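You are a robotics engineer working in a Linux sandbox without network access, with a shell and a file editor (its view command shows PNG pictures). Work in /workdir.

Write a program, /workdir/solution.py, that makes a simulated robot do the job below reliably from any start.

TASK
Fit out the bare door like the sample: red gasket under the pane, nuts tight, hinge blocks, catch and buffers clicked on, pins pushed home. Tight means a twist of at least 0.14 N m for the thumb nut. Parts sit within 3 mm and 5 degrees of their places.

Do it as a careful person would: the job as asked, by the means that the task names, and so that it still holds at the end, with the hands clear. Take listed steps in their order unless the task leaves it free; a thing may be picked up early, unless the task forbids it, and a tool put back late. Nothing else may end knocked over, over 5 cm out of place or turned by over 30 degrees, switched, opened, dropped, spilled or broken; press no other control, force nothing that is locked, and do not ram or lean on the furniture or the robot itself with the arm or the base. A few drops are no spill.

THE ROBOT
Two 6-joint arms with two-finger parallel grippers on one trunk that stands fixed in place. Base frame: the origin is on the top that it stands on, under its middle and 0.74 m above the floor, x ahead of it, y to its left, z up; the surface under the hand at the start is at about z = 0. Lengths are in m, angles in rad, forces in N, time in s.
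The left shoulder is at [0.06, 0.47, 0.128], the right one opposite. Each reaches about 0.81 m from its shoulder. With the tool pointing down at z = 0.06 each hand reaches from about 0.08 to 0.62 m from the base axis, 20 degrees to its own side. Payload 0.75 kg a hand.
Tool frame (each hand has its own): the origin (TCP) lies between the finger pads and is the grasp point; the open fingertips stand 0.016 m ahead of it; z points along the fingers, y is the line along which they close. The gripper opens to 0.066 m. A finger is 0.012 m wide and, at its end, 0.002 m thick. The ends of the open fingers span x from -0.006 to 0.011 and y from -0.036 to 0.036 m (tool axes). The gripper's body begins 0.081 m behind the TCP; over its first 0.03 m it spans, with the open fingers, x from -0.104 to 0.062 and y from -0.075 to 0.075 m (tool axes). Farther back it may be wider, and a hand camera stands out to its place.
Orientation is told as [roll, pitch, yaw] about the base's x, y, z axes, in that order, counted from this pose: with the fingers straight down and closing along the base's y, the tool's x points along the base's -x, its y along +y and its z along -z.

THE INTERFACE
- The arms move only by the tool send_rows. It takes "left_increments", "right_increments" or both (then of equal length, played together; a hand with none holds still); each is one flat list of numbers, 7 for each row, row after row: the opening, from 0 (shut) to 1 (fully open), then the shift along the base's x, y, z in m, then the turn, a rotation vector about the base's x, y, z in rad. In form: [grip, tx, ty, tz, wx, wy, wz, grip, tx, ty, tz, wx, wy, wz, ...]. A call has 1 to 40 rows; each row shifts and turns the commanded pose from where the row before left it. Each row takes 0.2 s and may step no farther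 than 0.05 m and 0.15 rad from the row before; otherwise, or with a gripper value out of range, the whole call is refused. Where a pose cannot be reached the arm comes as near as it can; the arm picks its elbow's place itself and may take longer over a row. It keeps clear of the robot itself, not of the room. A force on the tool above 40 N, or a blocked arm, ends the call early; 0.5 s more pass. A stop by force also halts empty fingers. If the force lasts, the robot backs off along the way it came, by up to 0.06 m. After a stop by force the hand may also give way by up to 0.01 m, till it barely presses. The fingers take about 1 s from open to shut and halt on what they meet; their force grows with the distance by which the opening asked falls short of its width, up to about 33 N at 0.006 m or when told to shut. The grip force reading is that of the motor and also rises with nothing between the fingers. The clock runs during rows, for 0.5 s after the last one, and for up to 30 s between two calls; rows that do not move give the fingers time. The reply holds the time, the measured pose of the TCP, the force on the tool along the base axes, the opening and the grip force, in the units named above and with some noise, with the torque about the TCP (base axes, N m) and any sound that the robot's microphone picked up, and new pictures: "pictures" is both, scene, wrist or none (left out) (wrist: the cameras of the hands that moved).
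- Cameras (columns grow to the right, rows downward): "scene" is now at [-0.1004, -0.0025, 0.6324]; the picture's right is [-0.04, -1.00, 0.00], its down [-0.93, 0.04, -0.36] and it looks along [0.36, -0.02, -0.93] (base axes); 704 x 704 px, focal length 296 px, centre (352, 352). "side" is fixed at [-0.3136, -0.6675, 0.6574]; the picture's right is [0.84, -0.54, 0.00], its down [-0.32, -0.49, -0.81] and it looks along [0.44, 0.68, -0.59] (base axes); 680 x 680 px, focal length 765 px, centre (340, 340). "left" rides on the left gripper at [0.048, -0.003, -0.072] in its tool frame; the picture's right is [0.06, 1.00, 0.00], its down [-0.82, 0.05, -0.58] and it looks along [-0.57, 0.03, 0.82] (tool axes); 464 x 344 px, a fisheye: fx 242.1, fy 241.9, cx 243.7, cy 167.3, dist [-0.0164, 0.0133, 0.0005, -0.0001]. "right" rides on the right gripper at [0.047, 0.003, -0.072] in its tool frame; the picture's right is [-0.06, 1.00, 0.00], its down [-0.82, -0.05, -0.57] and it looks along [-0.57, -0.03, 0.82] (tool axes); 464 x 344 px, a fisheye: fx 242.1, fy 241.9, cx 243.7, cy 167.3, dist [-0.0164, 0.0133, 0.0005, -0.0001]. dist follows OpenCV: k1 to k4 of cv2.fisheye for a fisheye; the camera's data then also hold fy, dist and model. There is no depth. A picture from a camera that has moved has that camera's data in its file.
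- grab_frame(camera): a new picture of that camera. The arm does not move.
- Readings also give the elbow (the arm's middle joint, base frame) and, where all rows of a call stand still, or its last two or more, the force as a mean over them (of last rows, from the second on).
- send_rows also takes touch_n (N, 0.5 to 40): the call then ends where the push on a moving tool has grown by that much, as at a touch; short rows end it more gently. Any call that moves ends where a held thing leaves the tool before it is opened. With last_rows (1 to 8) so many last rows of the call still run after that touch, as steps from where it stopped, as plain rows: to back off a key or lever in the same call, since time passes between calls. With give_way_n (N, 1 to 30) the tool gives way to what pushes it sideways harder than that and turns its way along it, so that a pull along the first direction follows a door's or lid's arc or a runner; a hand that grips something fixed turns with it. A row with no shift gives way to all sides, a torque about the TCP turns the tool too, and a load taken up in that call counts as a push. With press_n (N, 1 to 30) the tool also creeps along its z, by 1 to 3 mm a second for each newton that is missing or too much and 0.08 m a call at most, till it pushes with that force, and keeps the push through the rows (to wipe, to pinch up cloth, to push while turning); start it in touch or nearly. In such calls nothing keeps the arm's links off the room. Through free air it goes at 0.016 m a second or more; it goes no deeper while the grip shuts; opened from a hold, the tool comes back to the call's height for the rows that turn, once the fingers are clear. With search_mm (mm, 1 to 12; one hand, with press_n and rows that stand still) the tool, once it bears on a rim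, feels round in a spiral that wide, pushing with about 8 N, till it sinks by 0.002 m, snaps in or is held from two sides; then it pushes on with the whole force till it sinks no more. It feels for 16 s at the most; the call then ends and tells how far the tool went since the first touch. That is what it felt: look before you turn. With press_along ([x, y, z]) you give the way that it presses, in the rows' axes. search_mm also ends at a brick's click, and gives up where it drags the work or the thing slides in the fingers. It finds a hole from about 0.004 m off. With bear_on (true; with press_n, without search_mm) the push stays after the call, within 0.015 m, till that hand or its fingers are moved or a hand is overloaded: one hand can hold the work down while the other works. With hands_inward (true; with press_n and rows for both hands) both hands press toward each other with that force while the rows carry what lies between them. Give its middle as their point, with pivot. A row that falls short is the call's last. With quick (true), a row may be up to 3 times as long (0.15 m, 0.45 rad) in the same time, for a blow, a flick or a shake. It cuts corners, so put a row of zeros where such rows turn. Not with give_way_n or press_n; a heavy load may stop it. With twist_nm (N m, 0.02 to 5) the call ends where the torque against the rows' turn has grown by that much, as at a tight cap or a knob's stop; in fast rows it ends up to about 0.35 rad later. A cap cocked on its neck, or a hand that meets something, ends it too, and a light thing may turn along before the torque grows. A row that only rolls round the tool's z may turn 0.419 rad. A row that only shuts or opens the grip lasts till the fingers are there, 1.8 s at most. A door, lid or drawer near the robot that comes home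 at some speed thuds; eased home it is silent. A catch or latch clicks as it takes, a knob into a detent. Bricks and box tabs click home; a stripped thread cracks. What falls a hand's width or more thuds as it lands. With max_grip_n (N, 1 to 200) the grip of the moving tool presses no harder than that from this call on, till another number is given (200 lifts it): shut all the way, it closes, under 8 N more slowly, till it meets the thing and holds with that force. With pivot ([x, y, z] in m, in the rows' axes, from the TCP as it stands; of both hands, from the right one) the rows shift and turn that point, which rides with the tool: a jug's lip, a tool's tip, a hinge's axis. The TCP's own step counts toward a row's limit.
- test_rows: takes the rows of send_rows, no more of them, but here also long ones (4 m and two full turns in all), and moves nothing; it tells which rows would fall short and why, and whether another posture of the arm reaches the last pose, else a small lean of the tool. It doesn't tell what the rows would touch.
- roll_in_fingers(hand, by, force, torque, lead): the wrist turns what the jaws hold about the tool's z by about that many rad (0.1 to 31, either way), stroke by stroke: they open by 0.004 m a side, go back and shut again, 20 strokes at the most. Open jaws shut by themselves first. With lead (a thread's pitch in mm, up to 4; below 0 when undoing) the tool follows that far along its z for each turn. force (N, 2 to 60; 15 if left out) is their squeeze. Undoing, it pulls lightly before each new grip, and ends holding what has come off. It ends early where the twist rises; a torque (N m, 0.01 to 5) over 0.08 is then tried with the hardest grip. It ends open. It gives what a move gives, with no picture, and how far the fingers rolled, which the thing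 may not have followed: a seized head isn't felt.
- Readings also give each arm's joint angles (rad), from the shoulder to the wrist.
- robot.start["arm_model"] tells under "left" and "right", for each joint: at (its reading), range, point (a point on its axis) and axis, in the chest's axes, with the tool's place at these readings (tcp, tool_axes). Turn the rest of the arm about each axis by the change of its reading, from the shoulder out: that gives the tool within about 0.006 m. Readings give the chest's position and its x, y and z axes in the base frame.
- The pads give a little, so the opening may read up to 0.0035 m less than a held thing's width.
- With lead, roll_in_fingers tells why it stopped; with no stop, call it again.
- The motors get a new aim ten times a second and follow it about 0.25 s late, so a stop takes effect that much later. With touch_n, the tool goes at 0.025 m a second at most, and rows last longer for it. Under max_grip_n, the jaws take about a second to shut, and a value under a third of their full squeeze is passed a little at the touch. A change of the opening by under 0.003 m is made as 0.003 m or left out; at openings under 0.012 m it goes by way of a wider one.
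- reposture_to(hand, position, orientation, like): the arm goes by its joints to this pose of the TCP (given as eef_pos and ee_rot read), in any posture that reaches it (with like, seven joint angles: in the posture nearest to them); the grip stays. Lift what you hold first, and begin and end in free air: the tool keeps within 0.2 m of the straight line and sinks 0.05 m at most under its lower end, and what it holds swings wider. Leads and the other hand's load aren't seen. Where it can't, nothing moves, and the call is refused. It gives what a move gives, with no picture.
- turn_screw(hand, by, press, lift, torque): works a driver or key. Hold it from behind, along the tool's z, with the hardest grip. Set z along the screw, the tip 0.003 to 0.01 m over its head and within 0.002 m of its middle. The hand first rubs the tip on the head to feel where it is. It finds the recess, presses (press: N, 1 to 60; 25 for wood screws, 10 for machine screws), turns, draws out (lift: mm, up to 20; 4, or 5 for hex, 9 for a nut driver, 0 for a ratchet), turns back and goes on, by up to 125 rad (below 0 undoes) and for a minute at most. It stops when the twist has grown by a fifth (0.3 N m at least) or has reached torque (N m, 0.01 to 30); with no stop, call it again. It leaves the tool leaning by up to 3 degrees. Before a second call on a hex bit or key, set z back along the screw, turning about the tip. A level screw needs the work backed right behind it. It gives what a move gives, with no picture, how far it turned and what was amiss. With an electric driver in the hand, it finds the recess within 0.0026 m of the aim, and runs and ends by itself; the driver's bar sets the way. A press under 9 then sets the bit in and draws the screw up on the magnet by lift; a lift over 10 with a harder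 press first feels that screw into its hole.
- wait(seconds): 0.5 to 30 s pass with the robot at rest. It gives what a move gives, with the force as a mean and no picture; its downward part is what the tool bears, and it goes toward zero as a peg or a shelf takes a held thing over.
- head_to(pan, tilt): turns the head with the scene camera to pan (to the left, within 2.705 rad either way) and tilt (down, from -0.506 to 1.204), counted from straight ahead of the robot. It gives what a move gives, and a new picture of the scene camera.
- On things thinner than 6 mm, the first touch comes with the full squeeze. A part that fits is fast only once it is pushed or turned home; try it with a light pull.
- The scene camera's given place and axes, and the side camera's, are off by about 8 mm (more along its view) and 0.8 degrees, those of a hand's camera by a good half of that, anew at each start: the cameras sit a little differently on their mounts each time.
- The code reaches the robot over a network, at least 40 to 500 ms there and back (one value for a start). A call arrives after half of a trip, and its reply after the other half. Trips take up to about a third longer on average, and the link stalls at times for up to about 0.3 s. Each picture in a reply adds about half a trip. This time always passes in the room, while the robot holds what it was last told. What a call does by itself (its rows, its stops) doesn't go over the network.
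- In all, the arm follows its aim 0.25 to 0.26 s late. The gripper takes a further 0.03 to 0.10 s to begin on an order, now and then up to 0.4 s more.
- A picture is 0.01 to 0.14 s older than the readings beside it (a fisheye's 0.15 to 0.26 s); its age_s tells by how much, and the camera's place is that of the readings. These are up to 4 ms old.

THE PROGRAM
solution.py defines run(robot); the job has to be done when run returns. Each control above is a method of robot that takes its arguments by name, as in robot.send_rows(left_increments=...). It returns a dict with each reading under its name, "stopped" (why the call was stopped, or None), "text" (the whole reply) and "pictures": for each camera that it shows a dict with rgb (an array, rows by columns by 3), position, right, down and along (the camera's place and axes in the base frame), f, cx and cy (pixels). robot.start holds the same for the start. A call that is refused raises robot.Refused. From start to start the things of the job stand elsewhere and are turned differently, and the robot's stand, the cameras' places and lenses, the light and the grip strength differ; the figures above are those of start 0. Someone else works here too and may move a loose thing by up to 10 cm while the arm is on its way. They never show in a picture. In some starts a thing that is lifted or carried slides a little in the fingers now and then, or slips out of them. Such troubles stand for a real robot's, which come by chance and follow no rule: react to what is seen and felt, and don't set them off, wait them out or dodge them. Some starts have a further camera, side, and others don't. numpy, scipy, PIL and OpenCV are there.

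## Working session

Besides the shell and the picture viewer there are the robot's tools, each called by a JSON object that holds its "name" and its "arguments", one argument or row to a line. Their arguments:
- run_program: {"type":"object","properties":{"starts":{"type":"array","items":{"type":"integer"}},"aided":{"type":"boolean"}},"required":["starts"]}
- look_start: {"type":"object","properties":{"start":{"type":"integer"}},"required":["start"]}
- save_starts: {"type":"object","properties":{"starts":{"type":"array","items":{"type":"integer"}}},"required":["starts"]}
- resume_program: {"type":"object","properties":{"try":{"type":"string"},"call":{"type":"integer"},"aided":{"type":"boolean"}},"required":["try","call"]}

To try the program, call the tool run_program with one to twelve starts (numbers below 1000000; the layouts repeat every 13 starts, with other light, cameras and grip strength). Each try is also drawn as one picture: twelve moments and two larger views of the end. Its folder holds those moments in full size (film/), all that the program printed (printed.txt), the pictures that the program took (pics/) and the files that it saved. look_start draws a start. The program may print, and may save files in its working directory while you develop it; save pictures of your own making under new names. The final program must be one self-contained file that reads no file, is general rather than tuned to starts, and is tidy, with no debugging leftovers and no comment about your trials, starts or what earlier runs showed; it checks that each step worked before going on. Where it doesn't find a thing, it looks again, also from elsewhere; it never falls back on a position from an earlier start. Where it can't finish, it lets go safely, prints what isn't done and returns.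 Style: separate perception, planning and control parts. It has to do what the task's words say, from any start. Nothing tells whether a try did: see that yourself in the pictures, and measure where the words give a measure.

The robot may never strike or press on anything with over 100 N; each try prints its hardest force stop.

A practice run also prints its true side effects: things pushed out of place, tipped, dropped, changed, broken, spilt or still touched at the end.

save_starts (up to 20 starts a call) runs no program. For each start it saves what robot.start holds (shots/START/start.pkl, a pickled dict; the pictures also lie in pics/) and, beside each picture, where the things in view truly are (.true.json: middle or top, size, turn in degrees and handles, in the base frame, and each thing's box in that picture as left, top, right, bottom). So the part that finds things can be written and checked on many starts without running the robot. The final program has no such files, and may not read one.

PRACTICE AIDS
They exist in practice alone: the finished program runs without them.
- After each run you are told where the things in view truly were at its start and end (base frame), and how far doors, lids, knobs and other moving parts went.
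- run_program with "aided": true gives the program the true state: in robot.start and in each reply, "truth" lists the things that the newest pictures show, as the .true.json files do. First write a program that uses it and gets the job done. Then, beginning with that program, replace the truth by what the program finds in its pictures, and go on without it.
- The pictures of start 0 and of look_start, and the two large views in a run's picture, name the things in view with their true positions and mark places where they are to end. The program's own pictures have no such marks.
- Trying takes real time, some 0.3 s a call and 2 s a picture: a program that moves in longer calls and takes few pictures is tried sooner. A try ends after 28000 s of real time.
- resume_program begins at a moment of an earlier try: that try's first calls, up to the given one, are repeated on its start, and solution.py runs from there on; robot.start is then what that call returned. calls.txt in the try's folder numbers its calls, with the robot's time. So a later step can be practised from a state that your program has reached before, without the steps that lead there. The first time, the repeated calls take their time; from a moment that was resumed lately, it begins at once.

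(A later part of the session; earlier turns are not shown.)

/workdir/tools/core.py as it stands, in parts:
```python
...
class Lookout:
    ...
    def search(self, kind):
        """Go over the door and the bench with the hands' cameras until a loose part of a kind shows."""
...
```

{"name": "run_program", "arguments": {
  "starts": [172,173,174,175,176,177,178,179,180,181,182,183]
}}

```text
start 172: the program ran to its end; ended at 2026 s after 1299 calls; force stops 0; side effects: none; picture: runs/040_start172/film.png
truly, at the start (base frame, m): bare housing door middle [0.185, 0.094, 0.016], turned -100.0 degrees; window gasket middle [0.264, 0.327, 0.018], turned -85.0 degrees; laser window pane middle [0.347, 0.334, 0.019], turned -85.0 degrees; glazing bar middle [0.012, 0.209, 0.004], turned -78.0 degrees; glazing bar middle [0.094, 0.311, 0.004], turned -113.0 degrees; hinge pin middle [0.355, -0.178, 0.02], turned 89.0 degrees; hinge pin middle [0.394, -0.192, 0.02], turned 77.0 degrees; thumb nut middle [-0.01, -0.096, 0.007], turned -108.0 degrees; thumb nut middle [0.047, -0.098, 0.007], turned -75.0 degrees; thumb nut middle [0.028, -0.145, 0.007], turned -57.0 degrees; thumb nut middle [0.059, -0.224, 0.007], turned -106.0 degrees; hinge block middle [0.261, -0.12, 0.016], turned -86.0 degrees; hinge block middle [0.102, -0.114, 0.016], turned -78.0 degrees; magnetic catch middle [0.153, -0.221, 0.009], turned -93.0 degrees; rubber buffer middle [0.139, -0.09, 0.009], turned -57.0 degrees; rubber buffer middle [0.082, -0.181, 0.009], turned -92.0 degrees
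truly, at the end (base frame, m): bare housing door middle [0.171, 0.111, 0.016], turned -102.0 degrees; window gasket middle [0.171, 0.111, 0.004], turned -103.0 degrees; laser window pane middle [0.171, 0.111, 0.009], turned -103.0 degrees; glazing bar middle [0.141, 0.117, 0.016], turned -103.0 degrees; glazing bar middle [0.202, 0.105, 0.016], turned -103.0 degrees; hinge pin middle [0.243, 0.197, 0.026], turned 168.0 degrees; hinge pin middle [0.2, 0.003, 0.026], turned 167.0 degrees; thumb nut middle [0.149, 0.153, 0.027], turned -106.0 degrees; thumb nut middle [0.133, 0.083, 0.027], turned 52.0 degrees; thumb nut middle [0.209, 0.14, 0.027], turned -15.0 degrees; thumb nut middle [0.193, 0.069, 0.027], turned 6.0 degrees; hinge block middle [0.201, 0.004, 0.018], turned -102.0 degrees; hinge block middle [0.243, 0.196, 0.018], turned 78.0 degrees; magnetic catch middle [0.115, 0.124, 0.011], turned -102.0 degrees; rubber buffer middle [0.193, 0.213, 0.011], turned 116.0 degrees; rubber buffer middle [0.149, 0.01, 0.011], turned -105.0 degrees
The pane at (0, 0) mm on the door: the left hand was stopped: stopped in row 5 (left hand): the held thing left the tool; the commanded pose is now the measured one.
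The pane at (0, 0) mm on the door: the pane has left the hand.
The hinge pin at (80, 52) mm on the door: the fingers do not get round the hinge pin.
The door is fitted out.

start 173: the program ran to its end; ended at 2184 s after 1366 calls; force stops 0; side effects: none; picture: runs/040_start173/film.png
truly, at the start (base frame, m): bare housing door middle [0.151, 0.055, 0.016], turned -98.0 degrees; window gasket middle [0.231, 0.344, 0.018], turned -115.0 degrees; laser window pane middle [0.307, 0.308, 0.019], turned -115.0 degrees; glazing bar middle [0.014, 0.3, 0.004], turned -120.0 degrees; glazing bar middle [0.092, 0.283, 0.004], turned -99.0 degrees; hinge pin middle [0.335, -0.18, 0.02], turned 64.0 degrees; hinge pin middle [0.364, -0.209, 0.02], turned 52.0 degrees; thumb nut middle [0.007, -0.105, 0.007], turned -89.0 degrees; thumb nut middle [0.053, -0.116, 0.007], turned -79.0 degrees; thumb nut middle [-0.002, -0.158, 0.007], turned -116.0 degrees; thumb nut middle [-0.007, -0.321, 0.007], turned -84.0 degrees; hinge block middle [0.293, -0.094, 0.016], turned -91.0 degrees; hinge block middle [0.191, -0.191, 0.016], turned -103.0 degrees; magnetic catch middle [0.149, -0.247, 0.009], turned -112.0 degrees; rubber buffer middle [0.033, -0.067, 0.009], turned -82.0 degrees; rubber buffer middle [0.076, -0.221, 0.009], turned -125.0 degrees
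truly, at the end (base frame, m): bare housing door middle [0.143, 0.061, 0.016], turned -97.0 degrees; window gasket middle [0.144, 0.06, 0.004], turned -97.0 degrees; laser window pane middle [0.143, 0.061, 0.009], turned -98.0 degrees; glazing bar middle [0.113, 0.064, 0.016], turned -97.0 degrees; glazing bar middle [0.174, 0.056, 0.016], turned -98.0 degrees; hinge pin middle [0.208, 0.152, 0.026], turned -7.0 degrees; hinge pin middle [0.182, -0.044, 0.026], turned 172.0 degrees; thumb nut middle [0.179, 0.092, 0.027], turned -106.0 degrees; thumb nut middle [0.108, 0.029, 0.027], turned 74.0 degrees; thumb nut middle [0.117, 0.1, 0.027], turned 26.0 degrees; thumb nut middle [0.169, 0.021, 0.027], turned 81.0 degrees; hinge block middle [0.182, -0.043, 0.018], turned -98.0 degrees; hinge block middle [0.207, 0.151, 0.018], turned 83.0 degrees; magnetic catch middle [0.087, 0.068, 0.011], turned -98.0 degrees; rubber buffer middle [0.105, 0.171, 0.011], turned -20.0 degrees; rubber buffer middle [0.157, 0.164, 0.011], turned -23.0 degrees
The thumb nut at (36, 31) mm on the door: the right hand was stopped: stopped in row 6 (right hand): the held thing left the tool; the commanded pose is now the measured one.
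The thumb nut at (36, 31) mm on the door: the thumb nut has left the hand.
The door is fitted out.

start 174: the program ran to its end; ended at 1657 s after 1085 calls; force stops 0; side effects: none; picture: runs/040_start174/film.png
truly, at the start (base frame, m): bare housing door middle [0.158, -0.026, 0.016], turned -102.0 degrees; window gasket middle [0.163, 0.233, 0.018], turned -89.0 degrees; laser window pane middle [0.247, 0.234, 0.019], turned -89.0 degrees; glazing bar middle [-0.01, 0.268, 0.004], turned -103.0 degrees; glazing bar middle [0.066, 0.194, 0.004], turned -116.0 degrees; hinge pin middle [0.239, -0.252, 0.02], turned 99.0 degrees; hinge pin middle [0.279, -0.259, 0.02], turned 87.0 degrees; thumb nut middle [0.027, -0.113, 0.007], turned -99.0 degrees; thumb nut middle [0.01, -0.215, 0.007], turned -74.0 degrees; thumb nut middle [0.046, -0.283, 0.007], turned -98.0 degrees; thumb nut middle [0.044, -0.34, 0.007], turned -54.0 degrees; hinge block middle [0.137, -0.194, 0.016], turned -62.0 degrees; hinge block middle [0.185, -0.303, 0.016], turned -100.0 degrees; magnetic catch middle [0.149, -0.367, 0.009], turned -80.0 degrees; rubber buffer middle [0.052, -0.194, 0.009], turned -73.0 degrees; rubber buffer middle [0.039, -0.149, 0.009], turned -84.0 degrees
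truly, at the end (base frame, m): bare housing door middle [0.155, -0.049, 0.016], turned -102.0 degrees; window gasket middle [0.155, -0.049, 0.004], turned -103.0 degrees; laser window pane middle [0.155, -0.049, 0.009], turned -103.0 degrees; glazing bar middle [0.125, -0.042, 0.016], turned -103.0 degrees; glazing bar middle [0.185, -0.055, 0.016], turned -102.0 degrees; hinge pin middle [0.227, 0.037, 0.026], turned -12.0 degrees; hinge pin middle [0.184, -0.157, 0.026], turned 168.0 degrees; thumb nut middle [0.117, -0.077, 0.027], turned 166.0 degrees; thumb nut middle [0.193, -0.02, 0.027], turned -86.0 degrees; thumb nut middle [0.177, -0.091, 0.027], turned 7.0 degrees; thumb nut middle [0.132, -0.007, 0.027], turned 79.0 degrees; hinge block middle [0.185, -0.156, 0.018], turned -102.0 degrees; hinge block middle [0.227, 0.036, 0.018], turned -102.0 degrees; magnetic catch middle [0.099, -0.037, 0.011], turned 78.0 degrees; rubber buffer middle [0.177, 0.053, 0.011], turned -176.0 degrees; rubber buffer middle [0.126, 0.064, 0.011], turned 95.0 degrees
The thumb nut at (-36, 31) mm on the door: the right hand was stopped: stopped in row 3 (right hand): the held thing left the tool; the commanded pose is now the measured one.
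The door is fitted out.

start 175: the program ran to its end; ended at 1884 s after 1210 calls; force stops 0; side effects: none; picture: runs/040_start175/film.png
truly, at the start (base frame, m): bare housing door middle [0.199, 0.06, 0.016], turned -112.0 degrees; window gasket middle [0.289, 0.321, 0.018], turned -97.0 degrees; laser window pane middle [0.373, 0.311, 0.019], turned -97.0 degrees; glazing bar middle [0.007, 0.197, 0.004], turned -94.0 degrees; glazing bar middle [0.154, 0.271, 0.004], turned -101.0 degrees; hinge pin middle [0.349, -0.175, 0.02], turned 87.0 degrees; hinge pin middle [0.387, -0.191, 0.02], turned 75.0 degrees; thumb nut middle [-0.018, -0.175, 0.007], turned -96.0 degrees; thumb nut middle [0.052, -0.199, 0.007], turned -105.0 degrees; thumb nut middle [0.042, -0.257, 0.007], turned -116.0 degrees; thumb nut middle [-0.003, -0.351, 0.007], turned -76.0 degrees; hinge block middle [0.27, -0.173, 0.016], turned -120.0 degrees; hinge block middle [0.149, -0.12, 0.016], turned -125.0 degrees; magnetic catch middle [0.144, -0.255, 0.009], turned -77.0 degrees; rubber buffer middle [0.161, -0.181, 0.009], turned -102.0 degrees; rubber buffer middle [0.207, -0.184, 0.009], turned -120.0 degrees
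truly, at the end (base frame, m): bare housing door middle [0.194, 0.058, 0.016], turned -109.0 degrees; window gasket middle [0.194, 0.058, 0.004], turned -109.0 degrees; laser window pane middle [0.194, 0.058, 0.009], turned -109.0 degrees; glazing bar middle [0.165, 0.069, 0.016], turned -110.0 degrees; glazing bar middle [0.223, 0.047, 0.016], turned -110.0 degrees; hinge pin middle [0.276, 0.134, 0.026], turned -19.0 degrees; hinge pin middle [0.21, -0.053, 0.026], turned 160.0 degrees; thumb nut middle [0.211, 0.014, 0.027], turned -20.0 degrees; thumb nut middle [0.235, 0.081, 0.027], turned 112.0 degrees; thumb nut middle [0.153, 0.034, 0.027], turned -106.0 degrees; thumb nut middle [0.176, 0.102, 0.027], turned -105.0 degrees; hinge block middle [0.275, 0.133, 0.018], turned 71.0 degrees; hinge block middle [0.21, -0.052, 0.018], turned -110.0 degrees; magnetic catch middle [0.14, 0.077, 0.011], turned -109.0 degrees; rubber buffer middle [0.228, 0.156, 0.011], turned 19.0 degrees; rubber buffer middle [0.159, -0.04, 0.011], turned -7.0 degrees
The thumb nut at (-36, -31) mm on the door: the right hand was stopped: stopped in row 5 (right hand): the held thing left the tool; the commanded pose is now the measured one.
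The thumb nut at (-36, -31) mm on the door: the thumb nut has left the hand.
The door is fitted out.

start 176: the program ran to its end; ended at 1786 s after 884 calls; force stops 0; side effects: none; picture: runs/040_start176/film.png
truly, at the start (base frame, m): bare housing door middle [0.217, 0.053, 0.016], turned -79.0 degrees; window gasket middle [0.211, 0.304, 0.018], turned -79.0 degrees; laser window pane middle [0.293, 0.32, 0.019], turned -79.0 degrees; glazing bar middle [0.005, 0.224, 0.004], turned -88.0 degrees; glazing bar middle [0.046, 0.191, 0.004], turned -92.0 degrees; hinge pin middle [0.284, -0.216, 0.02], turned 107.0 degrees; hinge pin middle [0.325, -0.218, 0.02], turned 95.0 degrees; thumb nut middle [0.02, -0.096, 0.007], turned -90.0 degrees; thumb nut middle [0.061, -0.215, 0.007], turned -86.0 degrees; thumb nut middle [-0.017, -0.194, 0.007], turned -90.0 degrees; thumb nut middle [0.057, -0.268, 0.007], turned -93.0 degrees; hinge block middle [0.171, -0.15, 0.016], turned -99.0 degrees; hinge block middle [0.134, -0.157, 0.016], turned -99.0 degrees; magnetic catch middle [0.203, -0.335, 0.009], turned -111.0 degrees; rubber buffer middle [0.058, -0.15, 0.009], turned -94.0 degrees; rubber buffer middle [0.139, -0.246, 0.009], turned -118.0 degrees
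truly, at the end (base frame, m): bare housing door middle [0.204, 0.059, 0.016], turned -82.0 degrees; window gasket middle [0.204, 0.06, 0.004], turned -82.0 degrees; laser window pane middle [0.204, 0.059, 0.009], turned -83.0 degrees; glazing bar middle [0.173, 0.056, 0.016], turned -83.0 degrees; glazing bar middle [0.235, 0.063, 0.016], turned -83.0 degrees; hinge pin middle [0.269, -0.032, 0.026], turned 8.0 degrees; hinge pin middle [0.243, 0.164, 0.026], turned -173.0 degrees; thumb nut middle [0.169, 0.091, 0.027], turned 88.0 degrees; thumb nut middle [0.23, 0.099, 0.027], turned -18.0 degrees; thumb nut middle [0.178, 0.02, 0.027], turned 104.0 degrees; thumb nut middle [0.24, 0.028, 0.027], turned 15.0 degrees; hinge block middle [0.243, 0.163, 0.018], turned -83.0 degrees; hinge block middle [0.269, -0.031, 0.018], turned -82.0 degrees; magnetic catch middle [0.148, 0.052, 0.011], turned -83.0 degrees; rubber buffer middle [0.139, 0.156, 0.011], turned 171.0 degrees; rubber buffer middle [0.19, 0.162, 0.011], turned 131.0 degrees
The door is fitted out.

start 177: the program ran to its end; ended at 1830 s after 891 calls; force stops 0; side effects: none; picture: runs/040_start177/film.png
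truly, at the start (base frame, m): bare housing door middle [0.201, 0.033, 0.016], turned -122.0 degrees; window gasket middle [0.194, 0.303, 0.018], turned -108.0 degrees; laser window pane middle [0.273, 0.277, 0.019], turned -108.0 degrees; glazing bar middle [0.01, 0.211, 0.004], turned -107.0 degrees; glazing bar middle [0.077, 0.305, 0.004], turned -102.0 degrees; hinge pin middle [0.258, -0.259, 0.02], turned 86.0 degrees; hinge pin middle [0.296, -0.276, 0.02], turned 74.0 degrees; thumb nut middle [0.022, -0.103, 0.007], turned -103.0 degrees; thumb nut middle [0.119, -0.151, 0.007], turned -70.0 degrees; thumb nut middle [0.033, -0.255, 0.007], turned -81.0 degrees; thumb nut middle [0.016, -0.294, 0.007], turned -91.0 degrees; hinge block middle [0.153, -0.22, 0.016], turned -57.0 degrees; hinge block middle [0.171, -0.275, 0.016], turned -67.0 degrees; magnetic catch middle [0.183, -0.348, 0.009], turned -64.0 degrees; rubber buffer middle [0.192, -0.171, 0.009], turned -74.0 degrees; rubber buffer middle [-0.017, -0.18, 0.009], turned -113.0 degrees
truly, at the end (base frame, m): bare housing door middle [0.196, 0.025, 0.016], turned -121.0 degrees; window gasket middle [0.196, 0.026, 0.004], turned -121.0 degrees; laser window pane middle [0.196, 0.026, 0.009], turned -120.0 degrees; glazing bar middle [0.223, 0.01, 0.016], turned -120.0 degrees; glazing bar middle [0.17, 0.041, 0.016], turned -121.0 degrees; hinge pin middle [0.291, 0.084, 0.026], turned -30.0 degrees; hinge pin middle [0.19, -0.086, 0.026], turned -30.0 degrees; thumb nut middle [0.188, 0.072, 0.027], turned 176.0 degrees; thumb nut middle [0.204, -0.022, 0.027], turned 47.0 degrees; thumb nut middle [0.241, 0.04, 0.027], turned 126.0 degrees; thumb nut middle [0.151, 0.01, 0.027],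 turned 70.0 degrees; hinge block middle [0.191, -0.086, 0.018], turned -121.0 degrees; hinge block middle [0.291, 0.083, 0.018], turned 60.0 degrees; magnetic catch middle [0.147, 0.054, 0.011], turned 59.0 degrees; rubber buffer middle [0.249, 0.115, 0.011], turned 47.0 degrees; rubber buffer middle [0.143, -0.064, 0.011], turned 149.0 degrees
The door is fitted out.

start 178: the program ran to its end; ended at 1715 s after 882 calls; force stops 0; side effects: none; picture: runs/040_start178/film.png
truly, at the start (base frame, m): bare housing door middle [0.194, 0.028, 0.016], turned -82.0 degrees; window gasket middle [0.218, 0.357, 0.018], turned -97.0 degrees; laser window pane middle [0.302, 0.347, 0.019], turned -97.0 degrees; glazing bar middle [-0.017, 0.337, 0.004], turned -96.0 degrees; glazing bar middle [0.068, 0.259, 0.004], turned -60.0 degrees; hinge pin middle [0.277, -0.197, 0.02], turned 89.0 degrees; hinge pin middle [0.315, -0.211, 0.02], turned 77.0 degrees; thumb nut middle [0.043, -0.085, 0.007], turned -72.0 degrees; thumb nut middle [0.029, -0.158, 0.007], turned -73.0 degrees; thumb nut middle [0.008, -0.213, 0.007], turned -117.0 degrees; thumb nut middle [0.032, -0.255, 0.007], turned -84.0 degrees; hinge block middle [0.147, -0.147, 0.016], turned -105.0 degrees; hinge block middle [0.173, -0.195, 0.016], turned -98.0 degrees; magnetic catch middle [0.263, -0.339, 0.009], turned -59.0 degrees; rubber buffer middle [-0.005, -0.091, 0.009], turned -122.0 degrees; rubber buffer middle [0.091, -0.156, 0.009], turned -101.0 degrees
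truly, at the end (base frame, m): bare housing door middle [0.188, 0.022, 0.016], turned -80.0 degrees; window gasket middle [0.188, 0.022, 0.004], turned -80.0 degrees; laser window pane middle [0.189, 0.022, 0.009], turned -80.0 degrees; glazing bar middle [0.219, 0.026, 0.016], turned -80.0 degrees; glazing bar middle [0.158, 0.016, 0.016], turned -81.0 degrees; hinge pin middle [0.223, 0.128, 0.026], turned -170.0 degrees; hinge pin middle [0.256, -0.067, 0.026], turned 11.0 degrees; thumb nut middle [0.213, 0.062, 0.027], turned 170.0 degrees; thumb nut middle [0.164, -0.019, 0.027], turned 111.0 degrees; thumb nut middle [0.225, -0.009, 0.027], turned 2.0 degrees; thumb nut middle [0.151, 0.052, 0.027], turned 107.0 degrees; hinge block middle [0.223, 0.127, 0.018], turned 100.0 degrees; hinge block middle [0.256, -0.066, 0.018], turned -80.0 degrees; magnetic catch middle [0.132, 0.012, 0.011], turned -81.0 degrees; rubber buffer middle [0.119, 0.115, 0.011], turned -47.0 degrees; rubber buffer middle [0.206, -0.081, 0.011], turned -32.0 degrees
The hinge block at (-98, 52) mm on the door: the hinge block is not where it was seen.
The door is fitted out.

start 179: the program ran to its end; ended at 1664 s after 897 calls; force stops 0; side effects: none; picture: runs/040_start179/film.png
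truly, at the start (base frame, m): bare housing door middle [0.184, 0.044, 0.016], turned -115.0 degrees; window gasket middle [0.205, 0.355, 0.018], turned -83.0 degrees; laser window pane middle [0.288, 0.366, 0.019], turned -83.0 degrees; glazing bar middle [-0.008, 0.319, 0.004], turned -92.0 degrees; glazing bar middle [0.082, 0.286, 0.004], turned -50.0 degrees; hinge pin middle [0.246, -0.182, 0.02], turned 123.0 degrees; hinge pin middle [0.286, -0.173, 0.02], turned 111.0 degrees; thumb nut middle [0.038, -0.145, 0.007], turned -95.0 degrees; thumb nut middle [0.006, -0.191, 0.007], turned -92.0 degrees; thumb nut middle [0.055, -0.247, 0.007], turned -55.0 degrees; thumb nut middle [0.029, -0.291, 0.007], turned -106.0 degrees; hinge block middle [0.177, -0.163, 0.016], turned -85.0 degrees; hinge block middle [0.163, -0.227, 0.016], turned -112.0 degrees; magnetic catch middle [0.275, -0.313, 0.009], turned -65.0 degrees; rubber buffer middle [-0.004, -0.121, 0.009], turned -57.0 degrees; rubber buffer middle [0.116, -0.158, 0.009], turned -114.0 degrees
truly, at the end (base frame, m): bare housing door middle [0.174, 0.035, 0.016], turned -114.0 degrees; window gasket middle [0.175, 0.035, 0.004], turned -114.0 degrees; laser window pane middle [0.174, 0.036, 0.009], turned -114.0 degrees; glazing bar middle [0.146, 0.047, 0.016], turned -114.0 degrees; glazing bar middle [0.203, 0.022, 0.016], turned -114.0 degrees; hinge pin middle [0.182, -0.076, 0.026], turned 157.0 degrees; hinge pin middle [0.262, 0.105, 0.026], turned 156.0 degrees; thumb nut middle [0.132, 0.015, 0.027], turned -131.0 degrees; thumb nut middle [0.217, 0.056, 0.027], turned -122.0 degrees; thumb nut middle [0.188, -0.01, 0.027], turned 62.0 degrees; thumb nut middle [0.16, 0.081,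 0.027], turned -127.0 degrees; hinge block middle [0.183, -0.075, 0.018], turned -114.0 degrees; hinge block middle [0.261, 0.104, 0.018], turned 66.0 degrees; magnetic catch middle [0.122, 0.058, 0.011], turned 66.0 degrees; rubber buffer middle [0.168, 0.152, 0.011], turned -79.0 degrees; rubber buffer middle [0.133, -0.06, 0.011], turned 165.0 degrees
The door is fitted out.

start 180: the program ran to its end; ended at 1923 s after 1353 calls; force stops 0; side effects: none; picture: runs/040_start180/film.png
truly, at the start (base frame, m): bare housing door middle [0.166, 0.041, 0.016], turned -73.0 degrees; window gasket middle [0.195, 0.307, 0.018], turned -61.0 degrees; laser window pane middle [0.269, 0.348, 0.019], turned -61.0 degrees; glazing bar middle [-0.008, 0.219, 0.004], turned -86.0 degrees; glazing bar middle [0.051, 0.32, 0.004], turned -106.0 degrees; hinge pin middle [0.247, -0.197, 0.02], turned 106.0 degrees; hinge pin middle [0.288, -0.2, 0.02], turned 94.0 degrees; thumb nut middle [-0.016, -0.152, 0.007], turned -109.0 degrees; thumb nut middle [0.049, -0.13, 0.007], turned -111.0 degrees; thumb nut middle [0.027, -0.219, 0.007], turned -93.0 degrees; thumb nut middle [-0.012, -0.25, 0.007], turned -73.0 degrees; hinge block middle [0.132, -0.176, 0.016], turned -104.0 degrees; hinge block middle [0.185, -0.136, 0.016], turned -116.0 degrees; magnetic catch middle [0.036, -0.313, 0.009], turned -65.0 degrees; rubber buffer middle [0.177, -0.2, 0.009], turned -124.0 degrees; rubber buffer middle [0.078, -0.186, 0.009], turned -74.0 degrees
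truly, at the end (base frame, m): bare housing door middle [0.167, 0.029, 0.016], turned -76.0 degrees; window gasket middle [0.167, 0.029, 0.004], turned -76.0 degrees; laser window pane middle [0.166, 0.029, 0.009], turned -76.0 degrees; glazing bar middle [0.197, 0.036, 0.016], turned -76.0 degrees; glazing bar middle [0.137, 0.021, 0.016], turned -76.0 degrees; hinge pin middle [0.247, -0.197, 0.02], turned 106.0 degrees; hinge pin middle [0.288, -0.2, 0.02], turned 94.0 degrees; thumb nut middle [0.128, 0.056, 0.027], turned 101.0 degrees; thumb nut middle [0.188, 0.072, 0.027], turned 88.0 degrees; thumb nut middle [0.145, -0.013, 0.027], turned 124.0 degrees; thumb nut middle [0.205, 0.002, 0.027], turned 14.0 degrees; hinge block middle [0.241, -0.053, 0.018], turned -76.0 degrees; hinge block middle [0.193, 0.137, 0.018], turned -76.0 degrees; magnetic catch middle [0.111, 0.015, 0.011], turned 104.0 degrees; rubber buffer middle [0.165, 0.025, 0.019], turned -81.0 degrees; rubber buffer middle [0.141, -0.084, 0.011], turned -150.0 degrees
The buffer at (-104, 0) mm on the door: the left hand was stopped: stopped in row 5 (left hand): the held thing left the tool; the commanded pose is now the measured one.
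The buffer at (-104, 0) mm on the door: the buffer has left the hand.
The buffer at (-104, 0) mm on the door: it does not go in.
The buffer at (-104, 0) mm on the door: it does not go in.
The buffer at (-104, 0) mm on the door: it does not go in.
The buffer at (-104, 0) mm on the door: the left hand was stopped: stopped in row 3 (left hand): the held thing left the tool; the commanded pose is now the measured one.
The buffer at (-104, 0) mm on the door: the buffer has left the hand.
The buffer at (-104, 0) mm on the door: it does not go in.
The buffer at (-104, 0) mm on the door: it does not go in.
The buffer at (-104, 0) mm on the door: it does not go in.
The buffer at (-104, 0) mm on the door: it does not go in.
The buffer at (-104, 0) mm on the door: the left hand was stopped: stopped in row 3 (left hand): the held thing left the tool; the commanded pose is now the measured one.
The buffer at (-104, 0) mm on the door: the buffer has left the hand.
The buffer at (-104, 0) mm on the door: it does not go in.
Stopped: the buffer at (-104, 0) mm on the door could not be fitted.
Not done: buffer at (-104, 0) mm on the door; buffer at (-104, -52) mm on the door; hinge pin at (-80, 52) mm on the door; hinge pin at (80, 52) mm on the door

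start 181: the program ran to its end; ended at 1646 s after 1029 calls; force stops 0; side effects: none; picture: runs/040_start181/film.png
truly, at the start (base frame, m): bare housing door middle [0.198, 0.048, 0.016], turned -94.0 degrees; window gasket middle [0.261, 0.327, 0.018], turned -67.0 degrees; laser window pane middle [0.339, 0.36, 0.019], turned -67.0 degrees; glazing bar middle [0.127, 0.271, 0.004], turned -88.0 degrees; glazing bar middle [0.057, 0.183, 0.004], turned -72.0 degrees; hinge pin middle [0.234, -0.193, 0.02], turned 134.0 degrees; hinge pin middle [0.272, -0.176, 0.02], turned 122.0 degrees; thumb nut middle [0.081, -0.096, 0.007], turned -68.0 degrees; thumb nut middle [0.026, -0.106, 0.007], turned -104.0 degrees; thumb nut middle [0.036, -0.185, 0.007], turned -86.0 degrees; thumb nut middle [0.049, -0.336, 0.007], turned -88.0 degrees; hinge block middle [0.152, -0.194, 0.016], turned -103.0 degrees; hinge block middle [0.151, -0.24, 0.016], turned -102.0 degrees; magnetic catch middle [0.132, -0.361, 0.009], turned -71.0 degrees; rubber buffer middle [0.062, -0.058, 0.009], turned -107.0 degrees; rubber buffer middle [-0.006, -0.155, 0.009], turned -62.0 degrees
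truly, at the end (base frame, m): bare housing door middle [0.194, 0.051, 0.016], turned -94.0 degrees; window gasket middle [0.194, 0.051, 0.004], turned -94.0 degrees; laser window pane middle [0.194, 0.052, 0.009], turned -94.0 degrees; glazing bar middle [0.224, 0.049, 0.016], turned -94.0 degrees; glazing bar middle [0.163, 0.053, 0.016], turned -94.0 degrees; hinge pin middle [0.253, 0.146, 0.026], turned 176.0 degrees; hinge pin middle [0.239, -0.051, 0.026], turned -3.0 degrees; thumb nut middle [0.222, 0.013, 0.027], turned 38.0 degrees; thumb nut middle [0.16, 0.018, 0.027], turned 47.0 degrees; thumb nut middle [0.227, 0.085, 0.027], turned -39.0 degrees; thumb nut middle [0.165, 0.089, 0.027], turned -137.0 degrees; hinge block middle [0.253, 0.145, 0.018], turned -94.0 degrees; hinge block middle [0.239, -0.05, 0.018], turned -94.0 degrees; magnetic catch middle [0.137, 0.055, 0.011], turned 86.0 degrees; rubber buffer middle [0.149, 0.159, 0.011], turned -81.0 degrees; rubber buffer middle [0.201, 0.155, 0.011], turned -7.0 degrees
The door is fitted out.

start 182: the program ran to its end; ended at 1614 s after 960 calls; force stops 0; side effects: none; picture: runs/040_start182/film.png
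truly, at the start (base frame, m): bare housing door middle [0.207, -0.029, 0.016], turned -96.0 degrees; window gasket middle [0.308, 0.232, 0.018], turned -62.0 degrees; laser window pane middle [0.382, 0.272, 0.019], turned -62.0 degrees; glazing bar middle [0.019, 0.29, 0.004], turned -99.0 degrees; glazing bar middle [0.138, 0.234, 0.004], turned -97.0 degrees; hinge pin middle [0.297, -0.264, 0.02], turned 106.0 degrees; hinge pin middle [0.339, -0.267, 0.02], turned 94.0 degrees; thumb nut middle [-0.011, -0.111, 0.007], turned -58.0 degrees; thumb nut middle [0.054, -0.254, 0.007], turned -83.0 degrees; thumb nut middle [0.057, -0.203, 0.007], turned -127.0 degrees; thumb nut middle [-0.004, -0.26, 0.007], turned -123.0 degrees; hinge block middle [0.061, -0.106, 0.016], turned -89.0 degrees; hinge block middle [0.161, -0.287, 0.016], turned -116.0 degrees; magnetic catch middle [0.141, -0.368, 0.009], turned -59.0 degrees; rubber buffer middle [0.126, -0.227, 0.009], turned -89.0 degrees; rubber buffer middle [0.102, -0.271, 0.009], turned -64.0 degrees
truly, at the end (base frame, m): bare housing door middle [0.2, -0.034, 0.016], turned -97.0 degrees; window gasket middle [0.199, -0.034, 0.004], turned -97.0 degrees; laser window pane middle [0.2, -0.034, 0.009], turned -97.0 degrees; glazing bar middle [0.169, -0.031, 0.016], turned -98.0 degrees; glazing bar middle [0.231, -0.038, 0.016], turned -97.0 degrees; hinge pin middle [0.263, 0.058, 0.026], turned -7.0 degrees; hinge pin middle [0.239, -0.139, 0.026], turned 173.0 degrees; thumb nut middle [0.164, -0.066, 0.027], turned -88.0 degrees; thumb nut middle [0.235, -0.002, 0.027], turned -151.0 degrees; thumb nut middle [0.173, 0.005, 0.027], turned 82.0 degrees; thumb nut middle [0.226, -0.074, 0.027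], turned -44.0 degrees; hinge block middle [0.239, -0.138, 0.018], turned -97.0 degrees; hinge block middle [0.263, 0.057, 0.018], turned -97.0 degrees; magnetic catch middle [0.143, -0.027, 0.011], turned 82.0 degrees; rubber buffer middle [0.135, -0.131, 0.011], turned -6.0 degrees; rubber buffer middle [0.187, -0.137, 0.011], turned -175.0 degrees
The door is fitted out.

start 183: the program ran to its end; ended at 1870 s after 1262 calls; force stops 0; side effects: none; picture: runs/040_start183/film.png
truly, at the start (base frame, m): bare housing door middle [0.194, 0.075, 0.016], turned -111.0 degrees; window gasket middle [0.233, 0.345, 0.018], turned -91.0 degrees; laser window pane middle [0.317, 0.343, 0.019], turned -91.0 degrees; glazing bar middle [0.01, 0.279, 0.004], turned -107.0 degrees; glazing bar middle [0.124, 0.333, 0.004], turned -63.0 degrees; hinge pin middle [0.248, -0.2, 0.02], turned 70.0 degrees; hinge pin middle [0.28, -0.226, 0.02], turned 58.0 degrees; thumb nut middle [0.047, -0.167, 0.007], turned -96.0 degrees; thumb nut middle [0.049, -0.08, 0.007], turned -113.0 degrees; thumb nut middle [0.041, -0.209, 0.007], turned -115.0 degrees; thumb nut middle [0.028, -0.311, 0.007], turned -110.0 degrees; hinge block middle [0.236, -0.096, 0.016], turned -83.0 degrees; hinge block middle [0.153, -0.207, 0.016], turned -87.0 degrees; magnetic catch middle [0.149, -0.34, 0.009], turned -97.0 degrees; rubber buffer middle [0.105, -0.095, 0.009], turned -55.0 degrees; rubber buffer middle [0.092, -0.222, 0.009], turned -83.0 degrees
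truly, at the end (base frame, m): bare housing door middle [0.187, 0.079, 0.016], turned -109.0 degrees; window gasket middle [0.187, 0.079, 0.004], turned -109.0 degrees; laser window pane middle [0.187, 0.08, 0.009], turned -109.0 degrees; glazing bar middle [0.217, 0.07, 0.016], turned -110.0 degrees; glazing bar middle [0.158, 0.089, 0.016], turned -110.0 degrees; hinge pin middle [0.269, 0.156, 0.026], turned -20.0 degrees; hinge pin middle [0.203, -0.031, 0.026], turned 161.0 degrees; thumb nut middle [0.146, 0.056, 0.027], turned -80.0 degrees; thumb nut middle [0.228, 0.103, 0.027], turned -22.0 degrees; thumb nut middle [0.17, 0.124, 0.027], turned 38.0 degrees; thumb nut middle [0.205, 0.035, 0.027], turned -141.0 degrees; hinge block middle [0.204, -0.03, 0.018], turned -109.0 degrees; hinge block middle [0.269, 0.155, 0.018], turned 70.0 degrees; magnetic catch middle [0.133, 0.098, 0.011], turned -110.0 degrees; rubber buffer middle [0.173, 0.195, 0.011], turned 16.0 degrees; rubber buffer middle [0.153, -0.019, 0.011], turned -99.0 degrees
The thumb nut at (36, -31) mm on the door slips in the fingers at 0.13 N m.
The door is fitted out.
```

```bash
cd /workdir; cat > /tmp/t7.py <<'E'
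import re,glob,numpy as np
num=r'-?\d+\.?\d*'
rows=[]
for f in sorted(glob.glob('runs/03[0367]_*/notes.txt')):
    lift=0; cur=[]; z=None
    for l in open(f):
        if 'TAKE' in l: lift=0; cur=[]
        m=re.search(r'LIFT (\d+)',l)
        if m: lift=int(m.group(1))
        m=re.search(r'regripped \[(.*?)\].*roll (\S+) F \[(.*?)\].*w (\S+)',l)
        if m: z=[float(x) for x in re.findall(num,m.group(1))]; w=m.group(4)
        m=re.search(r'felt \[(.*?)\] twist (\S+) drag (\S+) w (\S+)',l)
        if m: cur.append((float(m.group(2)),float(m.group(3)),lift,z,m.group(4),m.group(1)))
        m=re.search(r'SEATED turns (\S+) twists \[(.*?)\]',l)
        if m: rows.append((f[5:17],[float(x) for x in re.findall(num,m.group(2))],cur)); cur=[]
best=np.array([max(r[1]) for r in rows]); print(len(rows),np.percentile(best,[0,1,3,5,10,25,50]))
for r in sorted(rows,key=lambda r:max(r[1]))[:7]:
    print(r[0],r[1])
    for c in r[2][-6:]: print('    ',c)
E
./py /tmp/t7.py; ls runs/040_start183 runs/040_start183/pics | head -20; tail -3 runs/040_start183/calls.txt | cut -c1-300
```

```text
186 [140.    152.805 156.985 168.725 173.3   187.525 203.3  ]
030_start126 [106.7, 130.0, 123.3, 140.0, 130.0]
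     (0.107, 0.09, 0, [-1.6, 1.3, 7.7], '0.0', ' 8  9 11 11 10  9  8 -4  2  1  6  7  5  3 -9')
     (0.13, 0.09, 0, [2.9, -2.0, 5.6], '19.0', '14 10 -2  9  5  4  0  5  0  9  3  8  9 14 11 14 10')
     (0.123, 0.09, 0, [2.7, -1.6, 4.3], '19.0', '16 13  7  8  9  8  2  3  1 -1  6  3 10  6 15 10 12')
     (0.14, 0.09, 0, [2.7, -2.0, 5.8], '18.7', '  8  12  12  11  13  13  10   5   3   0   1   3   5   6  13  14  15')
     (0.13, 0.09, 0, [1.5, -1.1, 6.0], '18.7', ' 2 12 16 11  9 12  9  6  9  6  6  3 -1  5 10 11  9')
037_start169 [103.3, 103.3, 150.0, 130.0, 133.3]
     (0.103, 0.09, 0, [0.7, -0.1, 4.5], '19.0', ' 8  4  6  3  0 -1  8  8  5  5  8 11  9 11 10  9 12')
     (0.103, 0.09, 0, [2.0, -0.6, 5.9], '18.7', ' 2 -1  8  6  5  9 12  6 13  5  5  3  3  6  2 -1  7')
     (0.15, 0.09, 0, [3.0, -1.5, 4.0], '18.7', ' 8  4  6  6  4 14 16 15 -1 17 12  9 11  4  8  0 -1')
     (0.13, 0.09, 0, [3.3, -1.9, 5.0], '19.0', ' 10   4   4   1  10  11   3  16  14   8  16  14   9   8  10   2   5')
     (0.133, 0.09, 0, [3.1, -1.5, 3.7], '19.0', '  4   6   5   1   4   7  13  13   9  13  14  13   7   9  11   3   7')
030_start135 [136.7, 153.3, 140.0, 140.0, 146.7]
     (0.137, 0.1, 0, [0.5, 0.1, 4.8], '18.8', ' 14  12  13  15  13  11   9   5   5   0   2   4   1  15  11  12  12')
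     (0.153, 0.1, 0, [1.9, -0.7, 5.7], '19.0', '16 12  8  4  3  0  1 -1  1  5 12 11 20 15 10 11  9')
     (0.14, 0.1, 0, [3.8, -0.8, 4.0], '19.0', ' 13   9  13  12  10   7   3   2   5   6  10  11  15  14  13  14  12')
     (0.14, 0.1, 0, [3.4, -1.1, 4.8], '19.0', '10 14 17 11 12  5 10  3  3 -2 10 12 13 12 17  8 12')
     (0.147, 0.1, 0, [3.6, -1.2, 3.6], '18.8', ' 10  13  14  14  10  13  10   8   3   4   3   5  10  13  15  16  13')
037_start162 [113.3, 140.0, 153.3, 113.3, 140.0]
     (0.113, 0.11, 0, [1.1, 0.9, 6.8], '17.5', ' 9 11 11  9 14 -6  5 12 10  3  8  8 10  8  5 14 15')
     (0.14, 0.11, 0, [-3.5, -1.1, 5.1], '18.9', '14 11  8  9  6 -2  6 -2 -2  3  3 12 13 14 15 13 13')
     (0.153, 0.11, 0, [-2.9, -1.1, 5.3], '18.5', '11 10 13 17 16  6  2  5  3 -3  0  4  0  7  6 12 12')
     (0.113, 0.11, 0, [-2.7, -1.2, 5.5], '18.5', '  4   7   1   8  12   9  13   3   7   4   4   2   1   0   6   7  12')
     (0.14, 0.11, 0, [-3.5, -1.7, 3.4], '18.5', '-3 -2  4 12 17 10 15 14  4  3 12  4 -5 -7  0  6  7')
037_start168 [153.3, 143.3, 136.7, 146.7, 136.7]
     (0.153, 0.07, 0, [0.1, 0.1, 6.1], '18.2', '  8  13   9  16  17  13  12  17  10  14  13   9  10   9   5   5   9')
     (0.143, 0.07, 0, [0.8, -0.5, 5.2], '19.0', '12 13  8  7  6  2 -1 10  4 13 16 12 15 12 11  7 12')
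     (0.137, 0.07, 0, [2.4, -1.5, 6.6], '19.0', ' 13  10  11  11  12   7   7   3   1   5   9   7  16  16   9  13  11')
     (0.147, 0.07, 0, [3.1, -1.6, 3.3], '18.7', ' 11  11  12  13   7   7   6   5   3   4   3   7   8  16  13  15  14')
     (0.137, 0.07, 0, [2.0, -1.3, 3.8], '18.7', ' 10  17  10  14  13   5  11   9   7   9   1   5   9  10  14  14  13')
037_start169 [146.7, 146.7, 143.3, 116.7, 153.3]
     (0.147, 0.09, 0, [0.4, -0.2, 4.5], '18.7', '  5  12  11  11  16  11  17   9  10   8   5   2   4   3   5   5   9')
     (0.147, 0.09, 0, [3.1, -1.4, 3.9], '18.7', ' 6  4  1 -2  6 12  7 15 15 14 12  6  9  8  9  6  6')
     (0.143, 0.09, 0, [2.2, -1.2, 3.6], '19.0', '  5   5   5   2   2   5   7  12  21  10  10   9  10   5   8   5   8')
     (0.117, 0.09, 0, [3.0, -1.5, 4.9], '19.0', '15 10 -4  4  3  2  8 10  7 14  6 15 14  6  6  5  8')
     (0.153, 0.09, 0, [3.0, -1.5, 3.7], '19.0', ' 12   9   8   4   3   1   1   8  13  16  15  15   8  10   5   8   5')
033_start147 [150.0, 143.3, 126.7, 160.0, 156.7]
     (0.15, 0.08, 0, [0.1, -0.5, 9.1], '18.6', ' 14  17  14  11  14  11  11   8   7  11   5   0   8   8   9  13  10')
     (0.143, 0.08, 0, [-1.6, -0.5, 6.1], '18.9', ' 13   9  11   9  11   7   1   2   2   3  14  11  18   9  12  19   8')
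     (0.127, 0.08, 0, [-2.5, -0.6, 5.9], '18.9', '16  8 14  6  5  6  4  2 -4  2  4  7  9 15  9 12 13')
     (0.16, 0.08, 0, [-1.3, -0.7, 8.6], '18.6', ' 22  19   7  13  17   8  10  13   2   2   0   5  10  11  17   6  11')
     (0.157, 0.08, 0, [-4.0, -1.1, 7.6], '18.6', '  7  16  11  13  10  13  13  11   5   1   6   7   8  10  13  19  15')
runs/040_start183:
calls.txt
film
film.png
pics
printed.txt
solution.py

runs/040_start183/pics:
000_left.json
000_left.png
000_right.json
000_right.png
000_scene.json
000_scene.png
000_side.json
000_side.png
004_scene.json
004_scene.png
005_right.json
1260 1857.9 s test_rows
1261 1861.9 s send_rows
1262 1870.2 s send_rows
```

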